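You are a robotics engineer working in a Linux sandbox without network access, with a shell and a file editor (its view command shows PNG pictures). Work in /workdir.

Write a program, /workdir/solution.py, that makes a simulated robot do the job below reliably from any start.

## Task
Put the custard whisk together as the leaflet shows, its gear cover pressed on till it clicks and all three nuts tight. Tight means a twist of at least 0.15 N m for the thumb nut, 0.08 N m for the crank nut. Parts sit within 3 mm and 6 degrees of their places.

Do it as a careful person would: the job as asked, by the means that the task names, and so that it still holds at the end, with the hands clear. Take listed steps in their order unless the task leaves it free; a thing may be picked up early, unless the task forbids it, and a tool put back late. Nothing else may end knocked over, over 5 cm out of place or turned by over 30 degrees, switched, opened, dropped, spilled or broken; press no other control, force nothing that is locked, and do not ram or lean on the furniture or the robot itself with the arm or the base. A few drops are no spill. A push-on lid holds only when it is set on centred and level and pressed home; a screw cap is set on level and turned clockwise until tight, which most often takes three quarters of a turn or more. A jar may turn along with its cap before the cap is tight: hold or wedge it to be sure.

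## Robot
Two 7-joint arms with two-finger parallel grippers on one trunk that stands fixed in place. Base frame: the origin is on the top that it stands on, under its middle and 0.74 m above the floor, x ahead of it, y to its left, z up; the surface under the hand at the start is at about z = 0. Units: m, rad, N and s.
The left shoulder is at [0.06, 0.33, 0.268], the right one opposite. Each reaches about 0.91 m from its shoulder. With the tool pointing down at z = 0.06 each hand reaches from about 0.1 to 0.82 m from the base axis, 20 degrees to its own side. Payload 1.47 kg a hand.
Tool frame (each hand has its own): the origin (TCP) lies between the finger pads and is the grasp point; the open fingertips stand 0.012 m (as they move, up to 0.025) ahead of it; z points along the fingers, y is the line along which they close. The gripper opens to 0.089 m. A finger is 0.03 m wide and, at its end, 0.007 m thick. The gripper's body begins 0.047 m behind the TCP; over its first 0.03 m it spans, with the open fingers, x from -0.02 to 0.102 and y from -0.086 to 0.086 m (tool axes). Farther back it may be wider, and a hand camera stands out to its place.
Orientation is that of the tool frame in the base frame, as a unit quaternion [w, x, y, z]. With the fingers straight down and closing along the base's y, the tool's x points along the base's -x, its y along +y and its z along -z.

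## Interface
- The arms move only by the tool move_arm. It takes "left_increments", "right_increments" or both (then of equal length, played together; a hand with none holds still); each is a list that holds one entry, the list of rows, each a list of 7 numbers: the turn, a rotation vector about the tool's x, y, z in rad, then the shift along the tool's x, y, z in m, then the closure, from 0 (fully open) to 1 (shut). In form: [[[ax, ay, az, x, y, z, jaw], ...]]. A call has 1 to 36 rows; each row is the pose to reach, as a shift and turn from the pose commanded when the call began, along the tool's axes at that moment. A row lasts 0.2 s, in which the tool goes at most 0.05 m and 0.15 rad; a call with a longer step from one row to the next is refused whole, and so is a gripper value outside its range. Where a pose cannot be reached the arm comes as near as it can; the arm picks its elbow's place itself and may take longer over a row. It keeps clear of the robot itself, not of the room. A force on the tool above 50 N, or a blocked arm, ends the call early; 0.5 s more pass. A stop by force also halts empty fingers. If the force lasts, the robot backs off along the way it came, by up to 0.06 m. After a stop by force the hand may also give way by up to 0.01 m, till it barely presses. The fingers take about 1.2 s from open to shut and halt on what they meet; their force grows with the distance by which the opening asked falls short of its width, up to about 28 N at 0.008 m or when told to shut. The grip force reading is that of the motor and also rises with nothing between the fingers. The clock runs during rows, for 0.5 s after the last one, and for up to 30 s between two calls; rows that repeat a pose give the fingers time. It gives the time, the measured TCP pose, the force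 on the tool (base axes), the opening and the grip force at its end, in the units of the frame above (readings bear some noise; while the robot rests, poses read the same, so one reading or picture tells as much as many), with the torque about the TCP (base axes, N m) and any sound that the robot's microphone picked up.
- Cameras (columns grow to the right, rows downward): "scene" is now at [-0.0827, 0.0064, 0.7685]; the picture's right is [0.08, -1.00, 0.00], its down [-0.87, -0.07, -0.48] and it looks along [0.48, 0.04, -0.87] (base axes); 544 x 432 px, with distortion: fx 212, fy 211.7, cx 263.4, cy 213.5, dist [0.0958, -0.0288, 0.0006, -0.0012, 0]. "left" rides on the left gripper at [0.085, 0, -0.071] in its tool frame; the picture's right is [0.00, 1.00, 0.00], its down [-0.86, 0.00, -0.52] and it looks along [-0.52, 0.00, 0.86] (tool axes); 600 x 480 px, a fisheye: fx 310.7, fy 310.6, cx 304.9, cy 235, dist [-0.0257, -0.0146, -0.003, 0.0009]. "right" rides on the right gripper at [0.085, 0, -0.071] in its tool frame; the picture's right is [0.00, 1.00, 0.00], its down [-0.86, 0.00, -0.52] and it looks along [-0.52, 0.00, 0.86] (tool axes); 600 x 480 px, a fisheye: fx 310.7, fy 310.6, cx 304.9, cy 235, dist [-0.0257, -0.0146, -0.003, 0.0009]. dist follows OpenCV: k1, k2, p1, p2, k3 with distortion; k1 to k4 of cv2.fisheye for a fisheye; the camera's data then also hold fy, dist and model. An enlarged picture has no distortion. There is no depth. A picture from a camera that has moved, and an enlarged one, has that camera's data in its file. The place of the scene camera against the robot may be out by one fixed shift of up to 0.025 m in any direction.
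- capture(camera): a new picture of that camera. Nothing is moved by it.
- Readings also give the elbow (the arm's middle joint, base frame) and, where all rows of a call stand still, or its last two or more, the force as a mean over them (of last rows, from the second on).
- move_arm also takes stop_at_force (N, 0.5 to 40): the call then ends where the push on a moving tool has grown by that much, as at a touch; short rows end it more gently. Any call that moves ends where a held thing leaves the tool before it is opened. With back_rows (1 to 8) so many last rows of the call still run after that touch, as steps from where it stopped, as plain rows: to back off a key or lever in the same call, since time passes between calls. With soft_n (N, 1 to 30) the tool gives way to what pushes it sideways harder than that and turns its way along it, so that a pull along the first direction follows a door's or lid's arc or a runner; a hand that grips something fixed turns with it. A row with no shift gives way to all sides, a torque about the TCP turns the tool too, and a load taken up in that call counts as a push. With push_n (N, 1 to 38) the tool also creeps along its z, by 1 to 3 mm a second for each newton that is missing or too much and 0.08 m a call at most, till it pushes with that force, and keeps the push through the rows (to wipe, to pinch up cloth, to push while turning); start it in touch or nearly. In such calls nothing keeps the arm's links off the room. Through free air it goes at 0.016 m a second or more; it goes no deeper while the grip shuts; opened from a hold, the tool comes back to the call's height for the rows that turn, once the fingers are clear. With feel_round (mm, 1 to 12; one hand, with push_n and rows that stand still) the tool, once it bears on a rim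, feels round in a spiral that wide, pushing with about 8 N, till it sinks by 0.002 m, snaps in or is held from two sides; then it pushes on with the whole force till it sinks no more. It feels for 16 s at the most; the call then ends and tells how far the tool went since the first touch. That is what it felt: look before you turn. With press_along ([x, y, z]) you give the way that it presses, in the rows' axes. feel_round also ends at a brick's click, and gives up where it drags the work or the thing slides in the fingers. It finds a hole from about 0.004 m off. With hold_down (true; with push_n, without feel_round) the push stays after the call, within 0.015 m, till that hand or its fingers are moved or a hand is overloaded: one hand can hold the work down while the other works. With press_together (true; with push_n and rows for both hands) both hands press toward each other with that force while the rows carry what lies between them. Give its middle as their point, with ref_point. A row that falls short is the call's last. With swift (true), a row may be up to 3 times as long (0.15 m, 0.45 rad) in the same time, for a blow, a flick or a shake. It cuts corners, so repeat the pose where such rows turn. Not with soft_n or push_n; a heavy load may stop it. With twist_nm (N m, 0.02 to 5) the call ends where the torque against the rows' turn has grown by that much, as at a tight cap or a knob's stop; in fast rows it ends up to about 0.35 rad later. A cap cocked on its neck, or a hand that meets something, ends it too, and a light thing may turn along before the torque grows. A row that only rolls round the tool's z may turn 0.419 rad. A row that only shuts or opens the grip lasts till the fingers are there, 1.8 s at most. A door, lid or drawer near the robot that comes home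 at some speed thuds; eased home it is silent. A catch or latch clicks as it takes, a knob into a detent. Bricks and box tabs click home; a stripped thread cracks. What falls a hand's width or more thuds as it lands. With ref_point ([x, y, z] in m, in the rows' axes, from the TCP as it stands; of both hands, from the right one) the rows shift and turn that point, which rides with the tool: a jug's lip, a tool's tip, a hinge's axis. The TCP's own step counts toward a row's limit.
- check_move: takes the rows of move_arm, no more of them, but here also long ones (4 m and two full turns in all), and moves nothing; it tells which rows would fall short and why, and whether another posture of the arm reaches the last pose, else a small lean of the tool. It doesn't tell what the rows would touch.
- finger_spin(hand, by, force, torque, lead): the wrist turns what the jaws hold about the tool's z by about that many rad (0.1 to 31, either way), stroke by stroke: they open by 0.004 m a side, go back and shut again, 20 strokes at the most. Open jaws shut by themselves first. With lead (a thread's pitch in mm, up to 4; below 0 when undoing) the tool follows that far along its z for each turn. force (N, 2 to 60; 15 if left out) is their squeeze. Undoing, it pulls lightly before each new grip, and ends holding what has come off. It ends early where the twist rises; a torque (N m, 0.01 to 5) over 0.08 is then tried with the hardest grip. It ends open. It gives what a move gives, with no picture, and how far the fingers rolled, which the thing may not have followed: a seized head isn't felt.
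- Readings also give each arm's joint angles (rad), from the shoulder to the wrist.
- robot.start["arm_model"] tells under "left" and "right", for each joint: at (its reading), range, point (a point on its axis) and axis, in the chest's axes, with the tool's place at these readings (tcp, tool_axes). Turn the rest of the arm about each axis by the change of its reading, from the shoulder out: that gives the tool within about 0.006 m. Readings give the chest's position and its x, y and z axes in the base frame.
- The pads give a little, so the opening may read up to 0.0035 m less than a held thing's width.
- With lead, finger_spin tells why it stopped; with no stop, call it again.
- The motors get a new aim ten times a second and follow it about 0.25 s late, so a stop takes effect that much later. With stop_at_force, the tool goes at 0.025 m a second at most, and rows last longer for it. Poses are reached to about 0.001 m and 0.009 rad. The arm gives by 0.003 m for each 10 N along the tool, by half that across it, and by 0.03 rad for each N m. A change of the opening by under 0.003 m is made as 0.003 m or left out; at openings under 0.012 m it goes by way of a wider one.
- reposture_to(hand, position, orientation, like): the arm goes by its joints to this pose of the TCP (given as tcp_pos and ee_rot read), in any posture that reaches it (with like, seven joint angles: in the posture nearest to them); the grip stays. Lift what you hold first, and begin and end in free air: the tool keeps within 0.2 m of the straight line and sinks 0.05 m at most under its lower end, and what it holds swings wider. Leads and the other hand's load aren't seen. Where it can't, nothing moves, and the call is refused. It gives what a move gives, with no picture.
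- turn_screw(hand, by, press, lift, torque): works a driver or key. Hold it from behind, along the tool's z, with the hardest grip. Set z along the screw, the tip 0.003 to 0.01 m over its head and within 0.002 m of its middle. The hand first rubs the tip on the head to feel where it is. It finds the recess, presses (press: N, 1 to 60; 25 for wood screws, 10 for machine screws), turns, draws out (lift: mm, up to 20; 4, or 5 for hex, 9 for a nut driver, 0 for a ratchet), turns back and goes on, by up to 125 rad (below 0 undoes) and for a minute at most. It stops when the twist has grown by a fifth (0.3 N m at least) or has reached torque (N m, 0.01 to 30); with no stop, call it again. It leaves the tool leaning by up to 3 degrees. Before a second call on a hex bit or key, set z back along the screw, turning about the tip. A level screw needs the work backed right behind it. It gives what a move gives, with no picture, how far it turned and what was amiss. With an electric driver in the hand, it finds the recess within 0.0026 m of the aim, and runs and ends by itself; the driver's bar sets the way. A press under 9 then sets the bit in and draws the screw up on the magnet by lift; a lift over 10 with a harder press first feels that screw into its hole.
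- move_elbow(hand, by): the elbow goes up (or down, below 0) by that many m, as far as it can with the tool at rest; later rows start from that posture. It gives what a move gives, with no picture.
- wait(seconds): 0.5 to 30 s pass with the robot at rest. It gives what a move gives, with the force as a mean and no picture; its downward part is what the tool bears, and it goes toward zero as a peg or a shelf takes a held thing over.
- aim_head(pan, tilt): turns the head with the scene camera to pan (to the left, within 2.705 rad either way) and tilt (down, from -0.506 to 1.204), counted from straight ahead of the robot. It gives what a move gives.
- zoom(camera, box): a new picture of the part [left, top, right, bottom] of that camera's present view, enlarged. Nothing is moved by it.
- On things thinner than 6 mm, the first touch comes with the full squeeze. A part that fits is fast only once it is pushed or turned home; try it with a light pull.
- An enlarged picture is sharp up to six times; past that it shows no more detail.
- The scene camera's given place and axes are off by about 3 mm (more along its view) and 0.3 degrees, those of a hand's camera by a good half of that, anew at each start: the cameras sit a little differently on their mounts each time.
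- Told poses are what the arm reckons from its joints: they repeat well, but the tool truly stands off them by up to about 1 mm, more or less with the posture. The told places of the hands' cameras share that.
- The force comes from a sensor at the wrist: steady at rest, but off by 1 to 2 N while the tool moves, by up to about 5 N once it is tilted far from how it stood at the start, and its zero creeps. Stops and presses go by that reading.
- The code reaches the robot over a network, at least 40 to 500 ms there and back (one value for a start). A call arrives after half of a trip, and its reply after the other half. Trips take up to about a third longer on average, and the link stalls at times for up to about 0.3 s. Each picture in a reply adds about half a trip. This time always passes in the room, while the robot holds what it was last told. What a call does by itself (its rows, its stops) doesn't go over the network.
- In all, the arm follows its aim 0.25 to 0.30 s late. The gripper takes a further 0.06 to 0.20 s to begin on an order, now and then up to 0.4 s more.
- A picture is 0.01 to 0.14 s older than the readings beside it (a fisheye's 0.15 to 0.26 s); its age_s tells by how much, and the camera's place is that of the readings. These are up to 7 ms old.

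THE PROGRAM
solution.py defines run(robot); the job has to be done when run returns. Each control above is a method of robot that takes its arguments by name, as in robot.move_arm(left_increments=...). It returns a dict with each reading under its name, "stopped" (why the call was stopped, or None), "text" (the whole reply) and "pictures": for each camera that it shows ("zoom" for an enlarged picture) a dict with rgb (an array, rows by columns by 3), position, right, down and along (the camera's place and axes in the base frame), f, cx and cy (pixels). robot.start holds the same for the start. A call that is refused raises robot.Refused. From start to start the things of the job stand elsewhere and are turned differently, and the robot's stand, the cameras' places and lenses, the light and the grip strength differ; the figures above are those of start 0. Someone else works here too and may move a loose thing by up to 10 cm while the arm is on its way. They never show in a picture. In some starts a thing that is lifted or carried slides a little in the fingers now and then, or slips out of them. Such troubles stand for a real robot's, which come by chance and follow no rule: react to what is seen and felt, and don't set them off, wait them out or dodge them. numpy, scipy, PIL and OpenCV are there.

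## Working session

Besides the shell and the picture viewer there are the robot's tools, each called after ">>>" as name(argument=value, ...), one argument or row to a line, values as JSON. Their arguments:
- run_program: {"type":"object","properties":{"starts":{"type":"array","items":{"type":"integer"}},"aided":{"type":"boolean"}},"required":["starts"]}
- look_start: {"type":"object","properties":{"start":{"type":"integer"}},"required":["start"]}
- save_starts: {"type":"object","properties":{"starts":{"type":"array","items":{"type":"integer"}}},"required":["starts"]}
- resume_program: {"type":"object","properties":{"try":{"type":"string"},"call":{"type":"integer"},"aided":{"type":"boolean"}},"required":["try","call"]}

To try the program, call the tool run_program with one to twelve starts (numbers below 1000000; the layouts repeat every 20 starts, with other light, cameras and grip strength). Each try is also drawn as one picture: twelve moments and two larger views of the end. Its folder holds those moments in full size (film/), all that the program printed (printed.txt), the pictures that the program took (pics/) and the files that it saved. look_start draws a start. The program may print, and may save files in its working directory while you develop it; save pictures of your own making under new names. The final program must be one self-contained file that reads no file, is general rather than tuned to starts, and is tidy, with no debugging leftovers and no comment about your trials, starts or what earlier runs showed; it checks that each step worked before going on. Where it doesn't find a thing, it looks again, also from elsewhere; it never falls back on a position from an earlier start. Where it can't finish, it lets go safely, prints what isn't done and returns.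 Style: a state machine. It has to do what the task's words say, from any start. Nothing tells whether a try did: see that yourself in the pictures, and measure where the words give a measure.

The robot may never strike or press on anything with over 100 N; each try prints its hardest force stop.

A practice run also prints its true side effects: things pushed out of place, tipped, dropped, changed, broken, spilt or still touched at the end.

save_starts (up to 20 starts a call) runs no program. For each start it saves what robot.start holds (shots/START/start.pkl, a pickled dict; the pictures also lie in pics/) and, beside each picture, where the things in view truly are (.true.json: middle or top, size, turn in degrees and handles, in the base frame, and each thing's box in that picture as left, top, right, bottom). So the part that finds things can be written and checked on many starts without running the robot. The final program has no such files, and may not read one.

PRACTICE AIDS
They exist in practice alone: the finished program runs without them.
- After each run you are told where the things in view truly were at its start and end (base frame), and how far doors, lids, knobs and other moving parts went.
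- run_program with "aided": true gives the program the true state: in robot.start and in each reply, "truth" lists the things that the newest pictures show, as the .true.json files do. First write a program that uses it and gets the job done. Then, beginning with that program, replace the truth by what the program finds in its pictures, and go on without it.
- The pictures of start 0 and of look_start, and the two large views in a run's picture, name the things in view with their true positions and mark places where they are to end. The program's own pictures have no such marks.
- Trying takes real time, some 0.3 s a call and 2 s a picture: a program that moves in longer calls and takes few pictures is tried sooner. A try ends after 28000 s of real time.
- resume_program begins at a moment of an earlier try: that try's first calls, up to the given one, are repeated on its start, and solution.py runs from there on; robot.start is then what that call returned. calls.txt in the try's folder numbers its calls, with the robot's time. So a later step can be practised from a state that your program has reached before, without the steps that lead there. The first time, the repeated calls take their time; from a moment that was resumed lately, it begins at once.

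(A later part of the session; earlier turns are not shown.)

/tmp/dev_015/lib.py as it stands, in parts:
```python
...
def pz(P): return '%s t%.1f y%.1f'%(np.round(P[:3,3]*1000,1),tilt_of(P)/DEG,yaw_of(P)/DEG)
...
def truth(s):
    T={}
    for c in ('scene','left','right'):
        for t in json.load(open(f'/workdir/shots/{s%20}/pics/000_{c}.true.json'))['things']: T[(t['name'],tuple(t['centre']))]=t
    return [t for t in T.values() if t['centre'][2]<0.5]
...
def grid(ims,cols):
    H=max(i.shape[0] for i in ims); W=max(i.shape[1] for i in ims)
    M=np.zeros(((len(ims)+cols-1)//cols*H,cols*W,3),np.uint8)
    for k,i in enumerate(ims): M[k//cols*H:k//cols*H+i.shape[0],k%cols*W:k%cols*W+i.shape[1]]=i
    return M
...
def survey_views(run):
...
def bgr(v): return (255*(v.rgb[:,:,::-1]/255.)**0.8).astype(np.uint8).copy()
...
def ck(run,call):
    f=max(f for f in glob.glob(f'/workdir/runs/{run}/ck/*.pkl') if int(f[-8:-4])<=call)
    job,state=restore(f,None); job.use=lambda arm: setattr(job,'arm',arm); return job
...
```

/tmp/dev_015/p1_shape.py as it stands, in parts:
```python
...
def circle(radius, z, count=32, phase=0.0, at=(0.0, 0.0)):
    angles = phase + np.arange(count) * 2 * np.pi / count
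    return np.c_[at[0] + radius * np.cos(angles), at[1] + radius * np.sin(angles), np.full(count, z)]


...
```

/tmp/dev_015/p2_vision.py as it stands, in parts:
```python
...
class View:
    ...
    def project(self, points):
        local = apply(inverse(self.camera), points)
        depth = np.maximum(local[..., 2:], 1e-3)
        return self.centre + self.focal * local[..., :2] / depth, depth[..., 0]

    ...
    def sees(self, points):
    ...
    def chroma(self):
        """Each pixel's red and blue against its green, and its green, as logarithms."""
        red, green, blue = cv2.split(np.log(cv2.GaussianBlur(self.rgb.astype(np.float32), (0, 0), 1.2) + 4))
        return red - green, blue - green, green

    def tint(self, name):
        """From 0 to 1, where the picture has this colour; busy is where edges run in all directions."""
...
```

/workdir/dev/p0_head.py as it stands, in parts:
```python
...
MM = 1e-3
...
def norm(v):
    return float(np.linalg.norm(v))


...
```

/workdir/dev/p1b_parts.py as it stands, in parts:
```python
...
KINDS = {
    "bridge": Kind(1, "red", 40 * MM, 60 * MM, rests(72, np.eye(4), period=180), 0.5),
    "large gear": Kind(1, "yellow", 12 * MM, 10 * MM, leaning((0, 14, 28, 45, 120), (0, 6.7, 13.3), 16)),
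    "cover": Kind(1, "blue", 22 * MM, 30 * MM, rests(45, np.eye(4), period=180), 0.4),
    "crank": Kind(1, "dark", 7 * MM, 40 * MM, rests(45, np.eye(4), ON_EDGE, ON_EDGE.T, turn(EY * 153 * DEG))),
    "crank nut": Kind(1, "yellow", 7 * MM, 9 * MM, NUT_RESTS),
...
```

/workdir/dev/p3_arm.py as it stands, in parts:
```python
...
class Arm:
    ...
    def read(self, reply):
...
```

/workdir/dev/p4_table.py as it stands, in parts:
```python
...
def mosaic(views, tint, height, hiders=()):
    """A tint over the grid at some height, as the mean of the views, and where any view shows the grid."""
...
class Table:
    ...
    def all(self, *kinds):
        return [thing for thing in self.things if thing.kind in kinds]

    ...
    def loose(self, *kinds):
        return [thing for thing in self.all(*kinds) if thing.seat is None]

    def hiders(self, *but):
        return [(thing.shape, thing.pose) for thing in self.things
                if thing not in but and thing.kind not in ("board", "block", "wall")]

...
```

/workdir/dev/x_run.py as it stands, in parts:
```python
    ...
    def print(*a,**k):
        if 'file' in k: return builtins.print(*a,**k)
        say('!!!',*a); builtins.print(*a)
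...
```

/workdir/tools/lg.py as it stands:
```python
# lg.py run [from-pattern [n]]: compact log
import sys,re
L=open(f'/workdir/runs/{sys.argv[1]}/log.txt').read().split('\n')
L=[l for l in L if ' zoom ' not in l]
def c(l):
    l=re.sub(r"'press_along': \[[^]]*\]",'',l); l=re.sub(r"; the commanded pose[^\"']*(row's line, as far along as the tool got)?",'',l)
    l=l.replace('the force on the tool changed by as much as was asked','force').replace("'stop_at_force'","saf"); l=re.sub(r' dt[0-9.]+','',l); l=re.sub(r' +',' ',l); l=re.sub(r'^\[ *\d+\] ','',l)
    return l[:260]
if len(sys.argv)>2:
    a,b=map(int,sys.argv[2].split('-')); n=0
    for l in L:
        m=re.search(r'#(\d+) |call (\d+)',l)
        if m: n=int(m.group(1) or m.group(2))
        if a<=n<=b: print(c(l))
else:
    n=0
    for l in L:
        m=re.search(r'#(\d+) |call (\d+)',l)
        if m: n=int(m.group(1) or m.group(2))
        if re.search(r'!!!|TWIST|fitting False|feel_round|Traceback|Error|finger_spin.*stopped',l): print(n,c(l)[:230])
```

View /workdir/v/b.png

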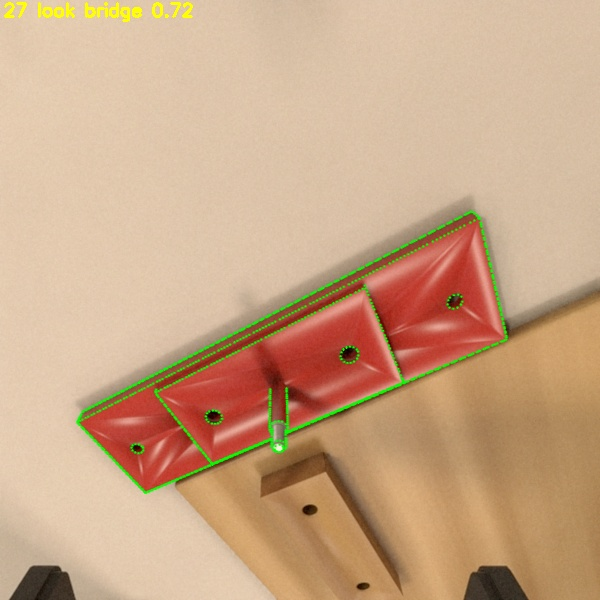

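```bash
cd /workdir && python3 tools/lg.py 020_start53 | cut -c1-160; python3 tools/lg.py 020_start53 345-400 | cut -c1-200 | head -75
```

```text
65 !!! beater: the beater does not lie as it did
146 #146 L finger_spin {'by': 23.836030474758708, 'lead': 1.0, 'torque': 0.255} [304.5 -51.7 121. ] F [ 0.2 0.5 -0.3] M [-0.09 0.04 0. ] op37.2 q7 -0.18 ['finge
155 !!! thumb nut: the right arm has no clear way
155 !!! thumb nut: the right arm has no clear way
189 !!! thumb nut: the right arm has no clear way
189 plan left fitting False cost 2.00 open 43 pitch -40 [117.3 202.1 30.2] t140.0 y-143.9
232 #232 L finger_spin {'by': 22.433733795350065, 'lead': 1.0, 'torque': 0.255} [312.4 124.6 120.6] F [ 0.3 0.4 -1.3] M [-0.07 0.05 -0.01] op37.2 q7 -0.35 ['fin
339 plan right fitting False cost 0.63 open 39 pitch 50 [ 195.8 -424.5 30.9] t139.7 y-101.4
363 !!! crank: something is in the fingers' way
374 !!! crank: something is in the fingers' way
379 plan right fitting False cost 0.88 open 42 pitch 20 [ 311.6 -452.7 30. ] t160.0 y178.1
385 !!! crank: something is in the fingers' way
390 plan right fitting False cost 0.13 open 39 pitch 20 [ 252. -454. 41.] t160.0 y87.7
413 !!! crank: something is in the fingers' way
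424 !!! crank: something is in the fingers' way
429 plan right fitting False cost 0.88 open 42 pitch 20 [ 306.9 -433.9 30.1] t160.0 y-150.2
435 !!! crank: something is in the fingers' way
440 plan right fitting False cost 0.13 open 39 pitch 20 [ 257.7 -467.8 41.4] t160.0 y119.6
452 !!! crank: the right arm did not get where it was sent (stopped in row 3 (right hand): force's line, as far along as the tool got)
459 !!! crank: the right arm did not get where it was sent (stopped in row 3 (right hand): force's line, as far along as the tool got)
459 !!! dev stop
#345 R 1 [ 195.6 -425.5 30.9] F [-0.2 -0.2 -0.7] M [ 0.13 -0.07 -0.01] op20.8 q7 -2.00 
#346 R 7 [ 195.5 -424.2 76.4] F [-0.1 0. -2. ] M [ 0.12 -0.07 0. ] op20.8 q7 -1.95 
== put_down crank call 346
#348 R 20 [ 238.7 -457.9 162. ] F [-0.3 0.1 -1.7] M [ 0.08 -0.04 -0.02] op20.8 q7 -0.07 
#349 R 9 [ 251.1 -467.5 78.3] F [-0.2 0.1 -1.5] M [ 0.09 -0.03 -0.01] op20.8 q7 0.31 
held crank [0.67] [ 305.3 -452.7 42.3] t7.5 y-179.7
grip change 1 [-0.68 -0.29 -0.48] [ 0.17 -0.35 -0.63]
#352 R 3 {saf: 10} [ 250.9 -467.6 45.6] F [-0.1 0. -1.7] M [0.11 0. 0. ] op20.8 q7 0.22 
#353 R 11 {saf: 5} [ 251.3 -467.5 38.3] F [-0.2 -0.1 -0.7] M [ 0.1 -0.07 -0.03] op20.8 q7 0.19 ["stopped in row 10 (right hand): force's line, as far along as the tool got"]
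#354 R 1 [ 251.4 -467.5 38.3] F [ 0. 0.1 -0.9] M [ 0.1 -0.01 0.01] op29.9 q7 0.19 
#355 R 7 [ 250.9 -507.9 82.8] F [-0.3 0. -0.8] M [ 0.11 -0.04 -0.04] op29.9 q7 0.25 
== choose crank call 355
== look crank call 355
#357 R 7 [ 289.4 -466.7 127.1] F [-0.5 0.3 -1. ] M [-0.01 -0.07 0. ] op88.4 q7 0.54 
look crank [0.61] [ 305.1 -451.8 0.9] t0.1 y177.7
== plan crank call 358
plan right fitting True cost 0.38 open 42 pitch -0 [ 305.1 -451.9 27.1] t180.0 y-177.7
== approach crank call 358
#360 R 13 [ 304.5 -451.5 67.3] F [-0.6 0.5 -0.7] M [-0.06 -0.08 0.02] op42.4 q7 -0.20 
pick crank [0.67 0.6 ] [ 305.4 -451.4 1.2] t0.1 y177.7
moved 0.7 mm 0.0 deg
== take crank call 361
#362 R 5 {saf: 8} [ 305.6 -451.8 49.4] F [-0.4 0.6 -0.5] M [-0.08 -0.07 0.01] op42.4 q7 -0.23 
#363 R 9 {saf: 6} [ 305.2 -451.2 39.7] F [-0.8 1. 0.6] M [-0.03 -0.05 0. ] op42.4 q7 -0.23 ["stopped in row 6 (right hand): force's line, as far along as the tool got"]
!!! crank: something is in the fingers' way
== recover crank call 363
#364 wait {'seconds': 1} []
#365 R 7 {saf: 20} [ 304.9 -451.4 79.3] F [-0.5 0.5 -0.8] M [-0.07 -0.07 0. ] op42.4 q7 -0.20 
== choose crank call 365
== look crank call 365
#367 R 6 [ 297.2 -440.6 126.8] F [-0.6 0.5 -0.6] M [-0.07 -0.09 0.02] op88.9 q7 -0.58 
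look crank [0.59] [ 305.2 -451. 1.3] t0.6 y177.5
== plan crank call 368
plan right fitting True cost 0.38 open 42 pitch -0 [ 305.3 -451.3 27.5] t180.0 y2.5
== approach crank call 368
#370 R 20 [ 302.4 -447.4 149.7] F [-0.6 0.4 -0.9] M [-0.06 -0.09 0.01] op41.6 q7 1.50 
#371 R 14 [ 305.1 -451.6 67.2] F [-0.5 0.6 -0.8] M [-0.09 -0.09 0. ] op41.6 q7 2.60 
pick crank [0.59 0.58] [ 304.6 -451.2 2.1] t0.4 y177.6
moved 1.0 mm 0.1 deg
== take crank call 372
#373 R 5 {saf: 8} [ 304.4 -451.8 50.7] F [-0.4 0.3 -0.8] M [-0.04 -0.06 0.01] op41.6 q7 2.59 
#374 R 9 {saf: 6} [ 304.6 -452.1 39.7] F [-0.5 0.4 -0.1] M [-0.05 -0.09 0. ] op41.6 q7 2.59 ["stopped in row 6 (right hand): force's line, as far along as the tool got"]
!!! crank: something is in the fingers' way
== recover crank call 374
#375 wait {'seconds': 1} []
#376 R 7 {saf: 20} [ 304.7 -451.9 79.5] F [-0.5 0.4 -0.9] M [-0.04 -0.07 0. ] op42.1 q7 2.59 
== choose crank call 376
== look crank call 376
#378 R 6 [ 263. -458.9 127. ] F [ 0. 0.1 -0.9] M [ 0. -0.03 0.01] op88.9 q7 1.84 
look crank [0.56] [ 303.8 -452.7 1.5] t0.7 y178.1
== plan crank call 379
plan right fitting False cost 0.88 open 42 pitch 20 [ 311.6 -452.7 30. ] t160.0 y178.1
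== approach crank call 379
#381 R 20 [ 320.1 -453.6 153. ] F [-0.6 0.4 -0.4] M [-0.04 -0.06 0.01] op42.4 q7 0.01 
#382 R 6 [ 325. -452.9 67.3] F [-0.8 0.4 -0.6] M [-0.04 -0.09 0.02] op42.4 q7 -0.22 
pick crank [0.59 0.52] [ 305.3 -452.5 3.2] t0.5 y178.0
moved 1.2 mm 0.0 deg
== take crank call 383
#384 R 5 {saf: 8} [ 320. -453.1 50.7] F [-0.5 0.5 -0.6] M [-0.04 -0.03 0.03] op42.4 q7 -0.21 
#385 R 9 {saf: 6} [ 316.8 -452.9 40.1] F [-0.8 0.5 -0.6] M [-0.04 -0.07 0.03] op42.4 q7 -0.23 ["stopped in row 7 (right hand): force's line, as far along as the tool got"]
!!! crank: something is in the fingers' way
== recover crank call 385
#386 wait {'seconds': 1} []
#387 R 7 {saf: 20} [ 330.2 -453.4 78.4] F [-0.7 0.4 -0.9] M [-0.03 -0.06 0.01] op42.4 q7 -0.22 
== choose crank call 387
== look crank call 387
#389 R 4 [ 341.5 -451.2 110. ] F [-1.1 0.5 -0.7] M [-0.01 -0.06 0.03] op88.9 q7 -0.21 
look crank [0.73] [ 306.1 -451.5 0.8] t0.1 y177.7
== plan crank call 390
plan right fitting False cost 0.13 open 39 pitch 20 [ 252. -454. 41.] t160.0 y87.7
== approach crank call 390
#392 R 20 [ 251.1 -467.9 79. ] F [-0.3 -0.1 -0.8] M [ 0.06 -0.05 -0.01] op38.7 q7 0.72 
pick crank [0.68 0.7 ] [ 306.2 -452.2 1.3] t0.1 y177.8
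moved 1.1 mm 0.2 deg
== take crank call 393
```

```bash
cd /workdir && grep -E "crank nut|verify|look (large|small|thumb)" runs/020_start53/log.txt | head -20 | cut -c1-140; cat > /tmp/t53.py <<'F'
exec(open('/workdir/dev/lib.py').read())
V=survey_views('020_start53')
job=ck('020_start53',346); tb=job.table
[print(t.kind,pz(t.pose),round(t.score,2),len(t.looks)) for t in tb.things]
ims=[]
for v in V[3:]:
    im=bgr(v)
    for t in tb.all('crank nut'): cv2.circle(im,tuple(v.project(t.middle)[0].astype(int)),25,(0,0,255),1)
    ims.append(cv2.resize(im,None,fx=0.8,fy=0.8))
m=mosaic(V,'yellow',18*MM,tb.hiders(*tb.loose(*KINDS)))[0]
ims.append(cv2.cvtColor(cv2.resize(np.uint8(255*m[::-1,::-1]),None,fx=1.7,fy=1.7),cv2.COLOR_GRAY2BGR))
cv2.imwrite('/workdir/v/a.png',grid(ims,2))
F
OMP_NUM_THREADS=1 python3 /tmp/t53.py
```

```text
[ 137]    crank nut [0.28 0.25] [251.8 406.3  21.1] t75.7 y179.4
[ 137]    crank nut [0.2] [ 309.1 -421.7    2.7] t21.6 y-177.3
[ 137]    crank nut [0.14 0.11] [239.1 364.1  34.5] t102.4 y0.3
[ 189] == verify beater call 28
[ 223]    look crank nut [0.36] [237.9 397.3  36.4] t126.0 y0.3
[ 595] == look thumb nut call 120
[ 607]    look thumb nut [0.39] [325.7 208.9  11.8] t0.8 y-2.5
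[ 921] == look thumb nut call 149
[ 932]    look thumb nut [0.46] [129.2 210.7   1.5] t0.8 y2.6
[1165] == look thumb nut call 207
[1176]    look thumb nut [0.4] [321.1 247.6  12.5] t1.0 y-51.0
[1646] == look small gear call 235
[1662]    look small gear [0.65] [ 285.8 -239.9   11.6] t0.5 y82.9
[1739] == look small gear call 262
[1749]    look small gear [0.6] [180.2  80.2   1.6] t0.4 y-44.0
[1828] == look large gear call 288
[1837]    look large gear [0.61] [ 396.6 -334.9    6.7] t14.0 y66.9
arm base [ 60.1 329.9   0. ] t0.0 y0.0 1.0 0
arm base [  60.1 -330.1    0. ] t0.0 y0.0 1.0 0
mast [0. 0. 0.] t0.0 y0.0 1.0 0
leaflet [427.2   9.6  -0.4] t0.1 y-2.9 1.0 0
wall [627.2   0.    0. ] t0.0 y0.0 1.0 0
jar [307.5  36.3   1.8] t0.3 y87.2 1.0 0
board [ 259.8 -224.5    0.1] t0.1 y-1.3 1.0 0
board [267.9 324.8   0.5] t0.1 y-0.0 1.0 0
block [218.5 384.2  11.1] t0.3 y-0.8 1.0 0
bridge [307.8  36.5  83.3] t0.3 y-92.8 0.59 1
large gear [307.9  36.5  97.3] t0.3 y147.2 0.32 1
cover [307.9  36.5  93.3] t0.3 y87.2 0.64 1
crank [ 153.2 -376.3   13.7] t90.1 y-18.9 0.59 1
crank nut [237.9 397.3  36.4] t126.0 y0.3 0.27 1
thumb nut [303.6 -51.4  93.6] t0.3 y88.8 0.69 1
thumb nut [312.2 124.4  93.1] t0.3 y89.1 2.0 1
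beater [309.3  73.8  12.2] t0.3 y86.1 0.46 2
beater [305.7  -1.1  12.4] t0.3 y-94.3 0.44 2
small gear [306.   -0.7  97.4] t0.3 y177.2 0.48 1
small gear [309.7  74.1  97.2] t0.3 y-92.8 0.42 1
```

View /workdir/v/a.png

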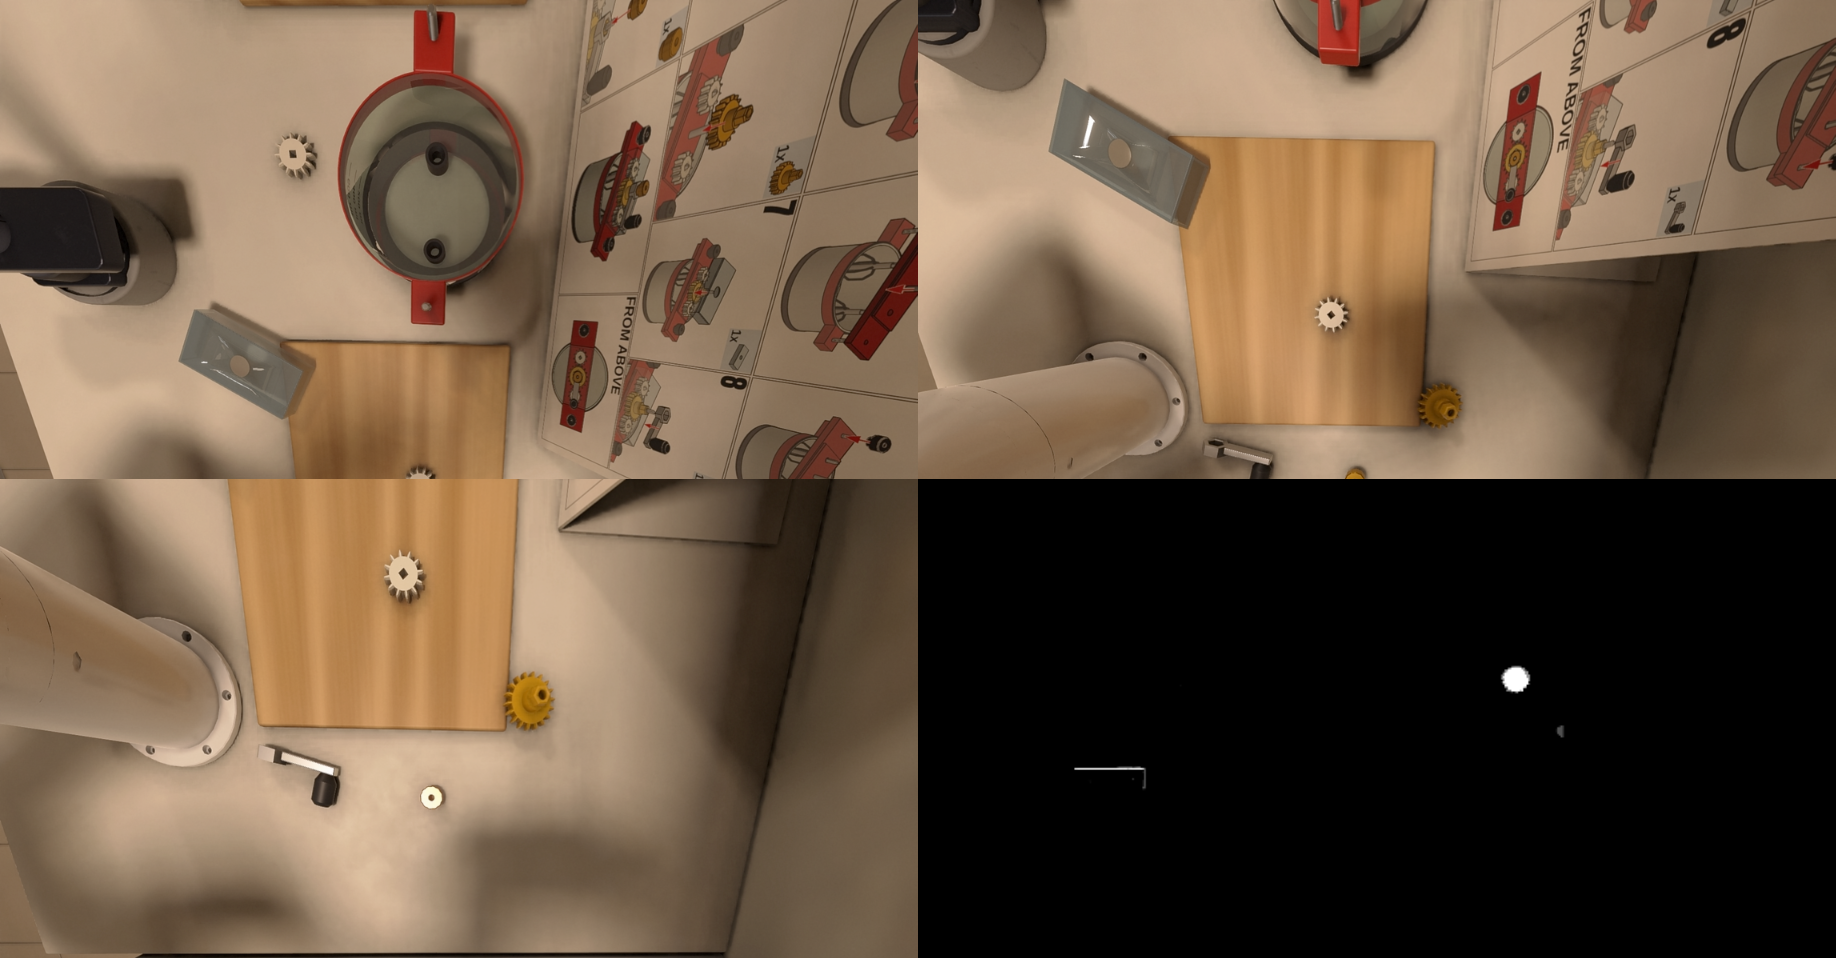

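```bash
cd /workdir && cat > /tmp/t53b.py <<'F'
exec(open('/workdir/dev/lib.py').read())
cv2.setNumThreads(1)
ims=[]
for run in sorted(glob.glob('/workdir/runs/0[12][0359]_start*')):
    run=run.split('/')[-1]
    if not os.path.exists(f'/workdir/runs/{run}/views/015.pkl') or run<'013': continue
    s=int(run.split('start')[1]); V=survey_views(run)
    T=[t for t in truth(s) if t['name']=='crank nut']
    if not T: continue
    p=np.array(T[0]['centre'])+[0,0,0.006]; out=[]
    for v in V:
        if v.sees(p[None])[0]:
            px=v.project(p)[0]; w,c,l=v.chroma(); x,y=px.astype(int); r=int(0.008*v.focal/norm(v.eye-p))
            sl=np.s_[max(y-r,0):y+r,max(x-r,0):x+r]
            out.append('rgb%s w%.2f c%.2f y%.2f'%(np.median(v.rgb[sl].reshape(-1,3),0).astype(int),np.median(w[sl])-v.white[0],np.median(c[sl])-v.white[1],v.tint('yellow')[sl].mean()))
            ims.append(cv2.getRectSubPix(np.ascontiguousarray(v.rgb[:,:,::-1]),(90,90),(float(px[0]),float(px[1])))); cv2.putText(ims[-1],str(s),(2,12),0,0.4,(255,0,0),1)
    print(run,np.round(V[3].white,2),' | '.join(out))
cv2.imwrite('/workdir/v/a.png',grid(ims,14))
F
OMP_NUM_THREADS=1 python3 /tmp/t53b.py
```

```text
013_start20 [ 0.14 -0.15] rgb[90 54 10] w0.36 c-1.25 y0.97 | rgb[86 50  8] w0.37 c-1.27 y1.00
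013_start21 [ 0.16 -0.2 ] rgb[59 27  1] w0.53 c-1.45 y0.93 | rgb[98 55  7] w0.40 c-1.34 y1.00
013_start24 [ 0.18 -0.22] rgb[215 148  34] w0.20 c-1.11 y1.00 | rgb[93 55  7] w0.32 c-1.27 y1.00
013_start28 [ 0.19 -0.21] rgb[175 113  23] w0.24 c-1.16 y1.00 | rgb[87 48  5] w0.37 c-1.40 y0.98
013_start29 [ 0.17 -0.2 ] rgb[69 38  3] w0.37 c-1.46 y0.97 | rgb[74 42  4] w0.37 c-1.48 y1.00
013_start33 [ 0.2  -0.21] rgb[251 248 203] w-0.18 c0.02 y0.00
013_start37 [ 0.17 -0.23] rgb[210 153  38] w0.13 c-1.09 y1.00 | rgb[86 49  5] w0.37 c-1.48 y1.00
013_start39 [ 0.2 -0.2] rgb[54 23  0] w0.55 c-1.50 y0.94
015_start21 [ 0.16 -0.2 ] rgb[60 28  2] w0.53 c-1.46 y0.92 | rgb[102  58   8] w0.38 c-1.36 y1.00
015_start22 [ 0.19 -0.19] rgb[79 43  5] w0.38 c-1.38 y1.00 | rgb[71 36  3] w0.44 c-1.43 y0.94
015_start24 [ 0.18 -0.22] rgb[216 149  34] w0.20 c-1.13 y1.00 | rgb[92 53  6] w0.33 c-1.29 y1.00
015_start25 [ 0.19 -0.2 ] rgb[163 103  21] w0.26 c-1.22 y0.99 | rgb[128  76  13] w0.31 c-1.33 y0.98
015_start26 [ 0.16 -0.17] rgb[195 134  32] w0.21 c-1.15 y1.00 | rgb[169 113  24] w0.24 c-1.21 y0.98
015_start28 [ 0.19 -0.21] rgb[185 120  24] w0.24 c-1.14 y1.00 | rgb[88 49  6] w0.36 c-1.39 y1.00
015_start29 [ 0.17 -0.2 ] rgb[71 39  4] w0.38 c-1.39 y0.98 | rgb[66 36  3] w0.38 c-1.45 y1.00
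015_start33 [ 0.2  -0.21] rgb[252 251 205] w-0.19 c0.02 y0.00
015_start37 [ 0.17 -0.23] rgb[226 167  45] w0.10 c-1.03 y1.00 | rgb[80 44  5] w0.39 c-1.37 y1.00
015_start39 [ 0.2 -0.2] rgb[56 25  1] w0.54 c-1.48 y0.93
019_start26 [ 0.16 -0.17] rgb[196 135  32] w0.21 c-1.15 y1.00 | rgb[169 114  24] w0.24 c-1.21 y0.98
020_start43 [ 0.18 -0.2 ] rgb[97 55  7] w0.35 c-1.31 y0.96 | rgb[83 46  6] w0.38 c-1.37 y1.00 | rgb[69 37  2] w0.43 c-1.19 y0.81
020_start47 [ 0.2  -0.23] rgb[124  75  13] w0.29 c-1.20 y0.95 | rgb[86 46  4] w0.40 c-1.44 y1.00
020_start50 [ 0.17 -0.18] rgb[249 184  49] w0.13 c-1.05 y1.00 | rgb[193 128  28] w0.24 c-1.19 y0.99
020_start51 [ 0.21 -0.22] rgb[82 44  5] w0.37 c-1.27 y1.00 | rgb[70 37  3] w0.38 c-1.33 y1.00
020_start52 [ 0.16 -0.14] rgb[147  96  20] w0.26 c-1.17 y0.99 | rgb[224 156  39] w0.20 c-1.10 y0.95 | rgb[109  66  12] w0.32 c-1.06 y0.85
020_start53 [ 0.2  -0.23] rgb[252 248 204] w-0.17 c0.04 y0.00
020_start54 [ 0.1  -0.12] rgb[56 32  3] w0.43 c-1.39 y0.99 | rgb[70 41  5] w0.41 c-1.35 y1.00
020_start55 [ 0.13 -0.17] rgb[76 45  7] w0.35 c-1.22 y1.00 | rgb[55 29  2] w0.44 c-1.43 y1.00 | rgb[88 51  6] w0.38 c-1.27 y0.90
```

View /workdir/v/a.png

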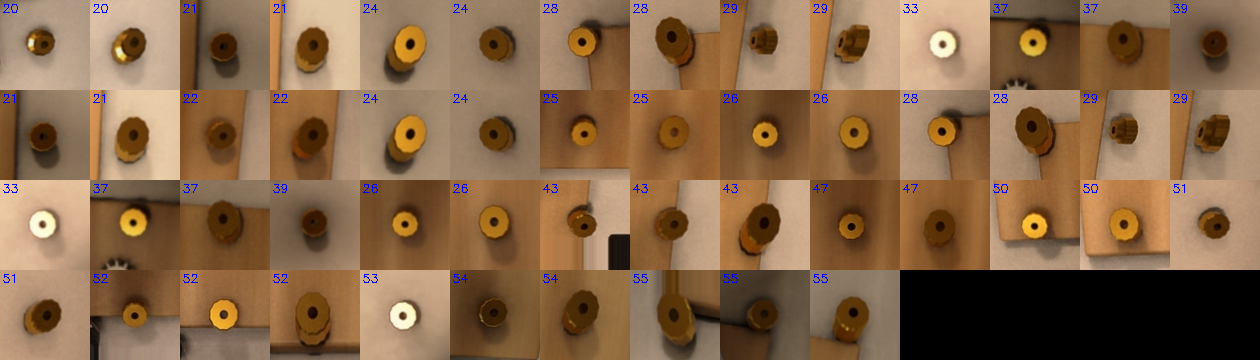

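```bash
cd /workdir && cat > /tmp/t53c.py <<'F'
exec(open('/workdir/dev/lib.py').read())
cv2.setNumThreads(1)
for run in ['020_start53','015_start33','020_start47','020_start54','020_start55','015_start22','020_start52','015_start21','020_start51']:
    s=int(run.split('start')[1]); V=survey_views(run); T=truth(s)
    A=[];B=[];G=[]
    for v in V:
        w,c,l=v.chroma(); c=c-v.white[1]; w=w-v.white[0]; y=v.tint('yellow')>0
        m=np.zeros(y.shape,np.uint8); g=m.copy()
        for t in T:
            p=np.array(t['centre']); px=v.project(p)[0]; r=lambda d:int(d*v.focal/norm(v.eye-p))
            if np.abs(px).max()>5000: continue
            if t['name']=='beater board': cv2.circle(m,tuple(px.astype(int)),r(0.17),1,-1)
            if t['name']=='large gear': cv2.circle(g,tuple(px.astype(int)),r(0.012),1,-1)
        A+=list(c[(m>0)&y]); G+=list(c[(g>0)])
        B+=[((v.rgb[...,0]>240)&(v.rgb[...,1]>225)).sum()]
    print(run,'board-yellow px',len(A),np.percentile(A,(5,25,50)) if A else '','gear',np.percentile(G,(10,50,90)),'saturated',B)
F
OMP_NUM_THREADS=1 python3 /tmp/t53c.py; cat tools/tfind.py tools/svs.py
```

```text
020_start53 board-yellow px 1684 [-0.86 -0.81 -0.77] gear [-2.17 -1.79 -1.33] saturated [np.int64(0), np.int64(0), np.int64(22), np.int64(1), np.int64(173), np.int64(752)]
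015_start33 board-yellow px 426 [-0.85 -0.75 -0.71] gear [-2.17 -1.82 -1.31] saturated [np.int64(7279), np.int64(17201), np.int64(4345), np.int64(0), np.int64(160), np.int64(781)]
020_start47 board-yellow px 176 [-0.91 -0.81 -0.74] gear [-2.37 -2.02 -1.65] saturated [np.int64(2638), np.int64(58), np.int64(81), np.int64(15), np.int64(1), np.int64(0)]
020_start54 board-yellow px 171 [-0.87 -0.77 -0.73] gear [-2.3  -1.98 -1.32] saturated [np.int64(0), np.int64(0), np.int64(0), np.int64(5), np.int64(1), np.int64(0)]
020_start55 board-yellow px 72 [-0.88 -0.82 -0.77] gear [-1.54 -1.1  -0.84] saturated [np.int64(203), np.int64(42), np.int64(9), np.int64(85), np.int64(0), np.int64(0)]
015_start22 board-yellow px 0  gear [-2.21 -1.78 -0.57] saturated [np.int64(2155), np.int64(3483), np.int64(11489), np.int64(0), np.int64(0), np.int64(0)]
020_start52 board-yellow px 11 [-0.77 -0.73 -0.71] gear [-1.76 -1.42 -0.91] saturated [np.int64(0), np.int64(0), np.int64(0), np.int64(11), np.int64(989), np.int64(0)]
015_start21 board-yellow px 1652 [-0.85 -0.79 -0.75] gear [-1.85 -1.34 -1.05] saturated [np.int64(411), np.int64(0), np.int64(0), np.int64(268), np.int64(664), np.int64(1140)]
020_start51 board-yellow px 120 [-0.79 -0.73 -0.71] gear [-2.23 -1.67 -1.4 ] saturated [np.int64(12), np.int64(23), np.int64(10), np.int64(43), np.int64(0), np.int64(0)]
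exec(open('/workdir/dev/lib.py').read())
cv2.setNumThreads(1)
class FA:
    def __init__(s,st,side): s.kinematics=Kinematics(st,side)
verbose='-v' in sys.argv
NOTES=[]
def note(kind,fit): NOTES.append((kind,fit))
ims=[]
for run in [a for a in sys.argv[1:] if a[0]!='-']:
    s=int(run.split('start')[1]); st=pickle.load(open(f'/workdir/shots/{s%20}/start.pkl','rb')); T=truth(s); NOTES.clear()
    t0=time.time(); V=survey_views(run); tb=Table([FA(st,'left'),FA(st,'right')]); tb.find_fixtures(V); t1=time.time()
    for k in KINDS: tb.find(k,V)
    print(run,'fixtures %.1f parts %.1f'%(t1-t0,time.time()-t1))
    out=[]
    for kind,f in NOTES:
        th=Thing(kind,f.pose); chosen=any(t.pose is f.pose for t in tb.things)
        c=[t for t in T if t['name'].endswith(kind)]
        m=th.middle; t=min(c,key=lambda t:norm(m-t['centre'])) if c else None
        e=norm(m-t['centre'])*1000 if t else 0; dt=tilt_of(f.pose)/DEG-t['tilt'] if t else 0
        if verbose and (chosen or f.score>0.1): print('  ','*' if chosen else ' ',kind,np.round(f.scores,2),np.round(m*1000),'err %.1f dtilt %.0f'%(e,dt))
        if chosen: out.append('%s %.2f%s'%(kind,f.score,'' if (e<7 or kind in ('board','jar','leaflet') and e<12) and abs(dt)<10 else ' !!!e%.0f t%.0f'%(e,dt)))
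        elif f.score>0.15: out.append('(%.2f%s)'%(f.score,'=' if e<8 else ''))
    print('  ','; '.join(out),[k for k in KINDS if len(tb.all(k))<KINDS[k].count] or '')
    if '-i' in sys.argv:
        for v in V:
            im=bgr(v)
            for th in tb.things: draw(th.shape,th.pose,v.behind(tb.hiders(th)),crop=False,im=im)
            ims.append(cv2.resize(im,None,fx=0.8,fy=0.8,interpolation=cv2.INTER_AREA))
        cv2.imwrite('/workdir/v/a.png',grid(ims,2))
        M=[]
        for tint in ('red','yellow','dark','blue','wood','busy'):
            e,seen=mosaic(V,tint,0.02,[(t.shape,t.pose) for t in tb.all('leaflet','jar','arm base','mast')]); M.append(np.dstack([e*255,e*255,e*255+60*~seen]).astype(np.uint8)[::-1,::-1])
        cv2.imwrite('/workdir/v/b.png',grid(M,3))
exec(open('/workdir/dev/lib.py').read())
N={'bridge':'whisk bridge','cover':'gear cover'}
for d in sorted(glob.glob(f'/workdir/runs/{sys.argv[1]}')):
    run=d.split('/')[-1]; s=int(run.split('start')[1]); fs=sorted(glob.glob(d+'/ck/*.pkl'))
    job=restore(fs[1],None)[0]; T=truth(s); out=[]
    for k in KINDS:
        L=job.table.all(k)
        for t in L:
            dist=min([norm(t.middle-x['centre']) for x in T if x['name']==N.get(k,k)],default=-1)
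            if t.score<0.42 or dist>0.02: out.append('%s %.2f%s'%(k,t.score,' FALSE' if dist>0.03 else ''))
        if len(L)<KINDS[k].count: out.append(k+' MISSING')
    print(run,out)
```

```bash
cd /workdir && python3 tools/lg.py 020_start53 440-459 | cut -c1-200; grep -h "finger_spin" runs/020_start{43,50,51,52,55}/log.txt | grep -i "twist\|stopp" | sed -e "s/.*finger_spin {//" | cut -c1-330 | head -20
```

```text
== plan crank call 440
plan right fitting False cost 0.13 open 39 pitch 20 [ 257.7 -467.8 41.4] t160.0 y119.6
== approach crank call 440
#442 R 16 [ 264.3 -479.6 78.7] F [-0.3 0.5 -1. ] M [-0.01 -0.01 -0.01] op39.3 q7 0.33 
pick crank [0.74 0.67] [ 302.2 -437.3 1.1] t0.1 y-150.3
moved 0.5 mm 0.1 deg
== take crank call 443
#444 R 5 {saf: 8} [ 261.8 -474.7 62.1] F [ 0. 0.5 -0.7] M [-0.03 0.02 0.02] op39.3 q7 0.31 
#445 R 9 {saf: 6} [ 257.6 -469. 41.4] F [-0.1 0.4 -0.8] M [-0.02 0. 0. ] op39.3 q7 0.29 
#446 R 1 [ 257.6 -468.8 41.3] F [-0.3 0.7 -0.7] M [-0.03 0.01 0. ] op20.8 q7 0.29 
#447 R 7 [ 257.3 -468.5 86.4] F [-0.2 0.4 -1.9] M [0. 0. 0.] op20.8 q7 0.37 
== put_down crank call 447
#449 R 6 {saf: 10} [ 269.7 -477.2 80. ] F [-0.2 0.7 -1.6] M [-0.07 0. 0.01] op20.8 q7 0.01 
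held crank [0.59] [ 292. -427.4 39.8] t1.0 y-120.7
grip change 1 [-0.37 -0.35 -0.02] [ 0.84 -0.67 0.62]
#452 R 3 {saf: 10} [ 270.7 -478.4 54.6] F [-0.6 0.4 -0.4] M [ 0.02 -0.05 0.01] op21.3 q7 -0.02 ["stopped in row 3 (right hand): force's line, as far along as the tool got"]
!!! crank: the right arm did not get where it was sent (stopped in row 3 (right hand): force's line, as far along as the tool got)
== recover crank call 452
#453 wait {'seconds': 1} []
#454 R 7 {saf: 20} [ 270.1 -478.4 94.7] F [-0.4 0.6 -1.6] M [-0.05 -0.02 0.01] op21.3 q7 0.02 
== put_down crank call 454
#456 R 2 {saf: 10} [ 269.2 -477.4 81.1] F [-0.2 0.5 -1.4] M [-0.06 0. 0.01] op21.3 q7 0.02 
held crank [0.57] [ 292. -427.2 42.5] t1.9 y-120.5
grip change 1 [-1.58 -0.78 -1.17] [ 1.76 -0.69 -0.33]
#459 R 3 {saf: 10} [ 270.8 -478.4 53.6] F [-0.3 0.3 -0.9] M [ 0.04 -0.01 0. ] op21.3 q7 -0.04 ["stopped in row 3 (right hand): force's line, as far along as the tool got"]
!!! crank: the right arm did not get where it was sent (stopped in row 3 (right hand): force's line, as far along as the tool got)
== recover crank call 459
!!! dev stop

'by': 28.02377163366008, 'lead': 1.0, 'torque': 0.255} dt57.8 [376.1  20.3 122.3] F [ 0.3  0.  -0.1] M [ 0.01  0.05 -0.01] op37.5 q7 0.33 ['fingers rolled: 4.032', 'strokes: 4', 'stopped: the twist at the wrist rose to the torque asked for']
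'by': 20.612867644936227, 'lead': 1.0, 'torque': 0.255} dt56.0 [284.7 172.  121.5] F [ 0.2 -0.2 -0.1] M [ 0.03  0.04 -0.01] op37.2 q7 -0.56 ['fingers rolled: 3.176', 'strokes: 4', 'stopped: the twist at the wrist rose to the torque asked for']
'by': 25.18900890030383, 'lead': 1.0, 'torque': 0.136} dt65.9 [331.   95.8 161. ] F [ 0.   0.7 -0.5] M [-0.12  0.    0.01] op34.8 q7 1.26 ['fingers rolled: 2.304', 'strokes: 3', 'stopped: the twist at the wrist rose to the torque asked for']
'by': 17.177603113612843, 'lead': 1.0, 'torque': 0.255} dt66.0 [379.8 -19.4 119.4] F [-0.1 -0.3 -0.2] M [0.04 0.01 0.  ] op37.2 q7 -0.86 ['fingers rolled: 3.578', 'strokes: 4', 'stopped: the twist at the wrist rose to the torque asked for']
'by': 25.457175928258497, 'lead': 1.0, 'torque': 0.255} dt48.7 [373.8 156.9 121.5] F [-0.6 -0.2  0.1] M [ 0.05 -0.05  0.  ] op37.6 q7 1.30 ['fingers rolled: 2.304', 'strokes: 3', 'stopped: the twist at the wrist rose to the torque asked for']
'by': 31.0, 'lead': 1.0, 'torque': 0.136} dt79.8 [377.8  68.3 161.9] F [-0.5 -0.1 -0.2] M [ 0.04 -0.06  0.02] op33.6 q7 1.15 ['fingers rolled: 2.321', 'strokes: 3', 'stopped: the twist at the wrist rose to the torque asked for']
'by': 20.746016078854932, 'lead': 1.0, 'torque': 0.255} dt49.4 [391.  -74.3 121. ] F [-0.3 -0.3 -0.2] M [ 0.05 -0.05  0.01] op37.2 q7 1.66 ['fingers rolled: 2.321', 'strokes: 3', 'stopped: the twist at the wrist rose to the torque asked for']
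'by': 21.106647989581433, 'lead': 1.0, 'torque': 0.255} dt47.1 [400.1 101.9 120. ] F [-0.5  0.   0.2] M [ 0.   -0.06  0.  ] op37.2 q7 2.01 ['fingers rolled: 2.339', 'strokes: 3', 'stopped: the twist at the wrist rose to the torque asked for']
'by': 31.0, 'lead': 1.0, 'torque': 0.136} dt86.4 [394.8  13.9 163.9] F [ 0.  -0.3 -0.1] M [0.04 0.01 0.  ] op34.4 q7 1.22 ['fingers rolled: 2.339', 'strokes: 3', 'stopped: the twist at the wrist rose to the torque asked for']
'by': 27.116677687936114, 'lead': 1.0, 'torque': 0.255} dt54.7 [365.8 106.8 122.1] F [-0.1 -0.2 -0.3] M [ 0.04 -0.02 -0.01] op37.5 q7 0.21 ['fingers rolled: 3.194', 'strokes: 4', 'stopped: the twist at the wrist rose to the torque asked for']
'by': 26.810898904905578, 'lead': 1.0, 'torque': 0.255} dt64.8 [385.6 282.3 122.1] F [1.8 0.2 0.1] M [-0.02  0.28  0.01] op37.5 q7 -0.81 ['fingers rolled: 4.625', 'strokes: 4', 'stopped: the twist at the wrist rose to the torque asked for']
'by': 20.55775245147249, 'lead': 1.0, 'torque': 0.136} dt80.4 [376.1 195.6 160. ] F [ 0.5 -0.4  0. ] M [ 0.08  0.05 -0.03] op34.3 q7 1.17 ['fingers rolled: 2.321', 'strokes: 3', 'stopped: the twist at the wrist rose to the torque asked for']
'by': 31.0, 'lead': 1.0, 'torque': 0.255} dt64.7 [360.5  25.4 121.8] F [-0.1 -0.2  0. ] M [ 0.04 -0.03  0.02] op37.6 q7 0.06 ['fingers rolled: 4.485', 'strokes: 4', 'stopped: the twist at the wrist rose to the torque asked for']
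'by': 25.549258241015163, 'lead': 1.0, 'torque': 0.255} dt45.0 [337.4 198.3 121.9] F [ 0.3  0.2 -0.2] M [-0.01  0.05 -0.01] op37.6 q7 1.81 ['fingers rolled: 2.321', 'strokes: 3', 'stopped: the twist at the wrist rose to the torque asked for']
'by': 31.0, 'lead': 1.0, 'torque': 0.136} dt75.2 [348.7 110.7 162. ] F [ 0.5 -0.7 -0.4] M [ 0.13  0.1  -0.01] op34.4 q7 1.79 ['fingers rolled: 2.321', 'strokes: 3', 'stopped: the twist at the wrist rose to the torque asked for']
```

```bash
cd /workdir && grep -E "finger_spin|== screw|height|sits" runs/020_start50/log.txt | sed -n '/== screw/,$p' | cut -c1-260 | sed -e 's/^\[ *[0-9]*\] //' | head -40
```

```text
== screw thumb nut call 118
#122 R finger_spin {'by': 31.0, 'lead': 1.0, 'torque': 0.255} dt86.1 [380.3 -19.5 124.2] F [-0.2 -0.3 -0.3] M [0.02 0.   0.01] op38.0 q7 2.67 ['fingers rolled: 19.373', 'strokes: 7']
   height 3.1 
#123 R finger_spin {'by': 31.0, 'lead': 1.0, 'torque': 0.255} dt110.5 [379.8 -19.2 120.8] F [ 0.  -0.2 -0.2] M [0.02 0.03 0.01] op37.6 q7 2.69 ['fingers rolled: 15.708', 'strokes: 6']
   height -0.3 
#124 R finger_spin {'by': 17.177603113612843, 'lead': 1.0, 'torque': 0.255} dt66.0 [379.8 -19.4 119.4] F [-0.1 -0.3 -0.2] M [0.04 0.01 0.  ] op37.2 q7 -0.86 ['fingers rolled: 3.578', 'strokes: 4', 'stopped: the twist at the wrist rose to the torque aske
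   height -1.7 the twist at the wrist rose to the torque asked for
   sits [-1.1 -0.7  1.7] t0.9 y-0.1
   height 6.7 lateral [-0.33  0.69]
== screw thumb nut call 151
#155 R finger_spin {'by': 31.0, 'lead': 1.0, 'torque': 0.255} dt82.1 [374.1 157.4 125. ] F [-0.3 -0.5 -0.2] M [0.09 0.   0.  ] op37.6 q7 2.65 ['fingers rolled: 19.548', 'strokes: 7']
   height 3.9 
#156 R finger_spin {'by': 31.0, 'lead': 1.0, 'torque': 0.255} dt104.8 [374.3 157.2 122.2] F [-0.3 -0.6 -0.3] M [ 0.1  -0.01  0.01] op37.6 q7 2.68 ['fingers rolled: 15.708', 'strokes: 6']
   height 1.1 
#157 R finger_spin {'by': 25.457175928258497, 'lead': 1.0, 'torque': 0.255} dt48.7 [373.8 156.9 121.5] F [-0.6 -0.2  0.1] M [ 0.05 -0.05  0.  ] op37.6 q7 1.30 ['fingers rolled: 2.304', 'strokes: 3', 'stopped: the twist at the wrist rose to the torque as
   height 0.4 the twist at the wrist rose to the torque asked for
   sits [0.9 1.  2.2] t0.7 y0.6
   height 2.9 lateral [ 0.07 -0.34]
   sits [-0.1  0.8  1.9] t0.1 y1.1
   height 1.1 lateral [0.65 0.71]
   sits [-0.6  0.7  1.9] t0.1 y0.4
   height 1.0 lateral [0.43 0.4 ]
   sits [-0.  -0.2  1.4] t0.3 y0.0
   height 0.8 lateral [ 0.21 -0.45]
   height -0.3 snap
   sits [-0.7 -0.3 -0.5] t0.1 y0.0
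   height 0.1 lateral [ 0.39 -0.36]
   sits [ 0.3 -0.4  1. ] t2.5 y-0.4
   height 6.4 lateral [-0.53 -0.33]
== screw crank nut call 346
#349 R finger_spin {'by': 31.0, 'lead': 1.0, 'torque': 0.136} dt245.0 [377.8  68.4 165. ] F [-0.3 -0.1 -0.2] M [ 0.02 -0.01  0.01] op34.4 q7 2.69 ['fingers rolled: 19.548', 'strokes: 7']
   height 4.5 
#350 R finger_spin {'by': 31.0, 'lead': 1.0, 'torque': 0.136} dt220.3 [377.4  69.  162.7] F [-0.5 -0.1  0. ] M [ 0.02 -0.05  0.  ] op34.4 q7 2.71 ['fingers rolled: 15.708', 'strokes: 6']
   height 2.2 
#351 R finger_spin {'by': 31.0, 'lead': 1.0, 'torque': 0.136} dt79.8 [377.8  68.3 161.9] F [-0.5 -0.1 -0.2] M [ 0.04 -0.06  0.02] op33.6 q7 1.15 ['fingers rolled: 2.321', 'strokes: 3', 'stopped: the twist at the wrist rose to the torque asked for']
   height 1.4 the twist at the wrist rose to the torque asked for
   sits [1.  0.4 2.2] t1.5 y-0.0
```

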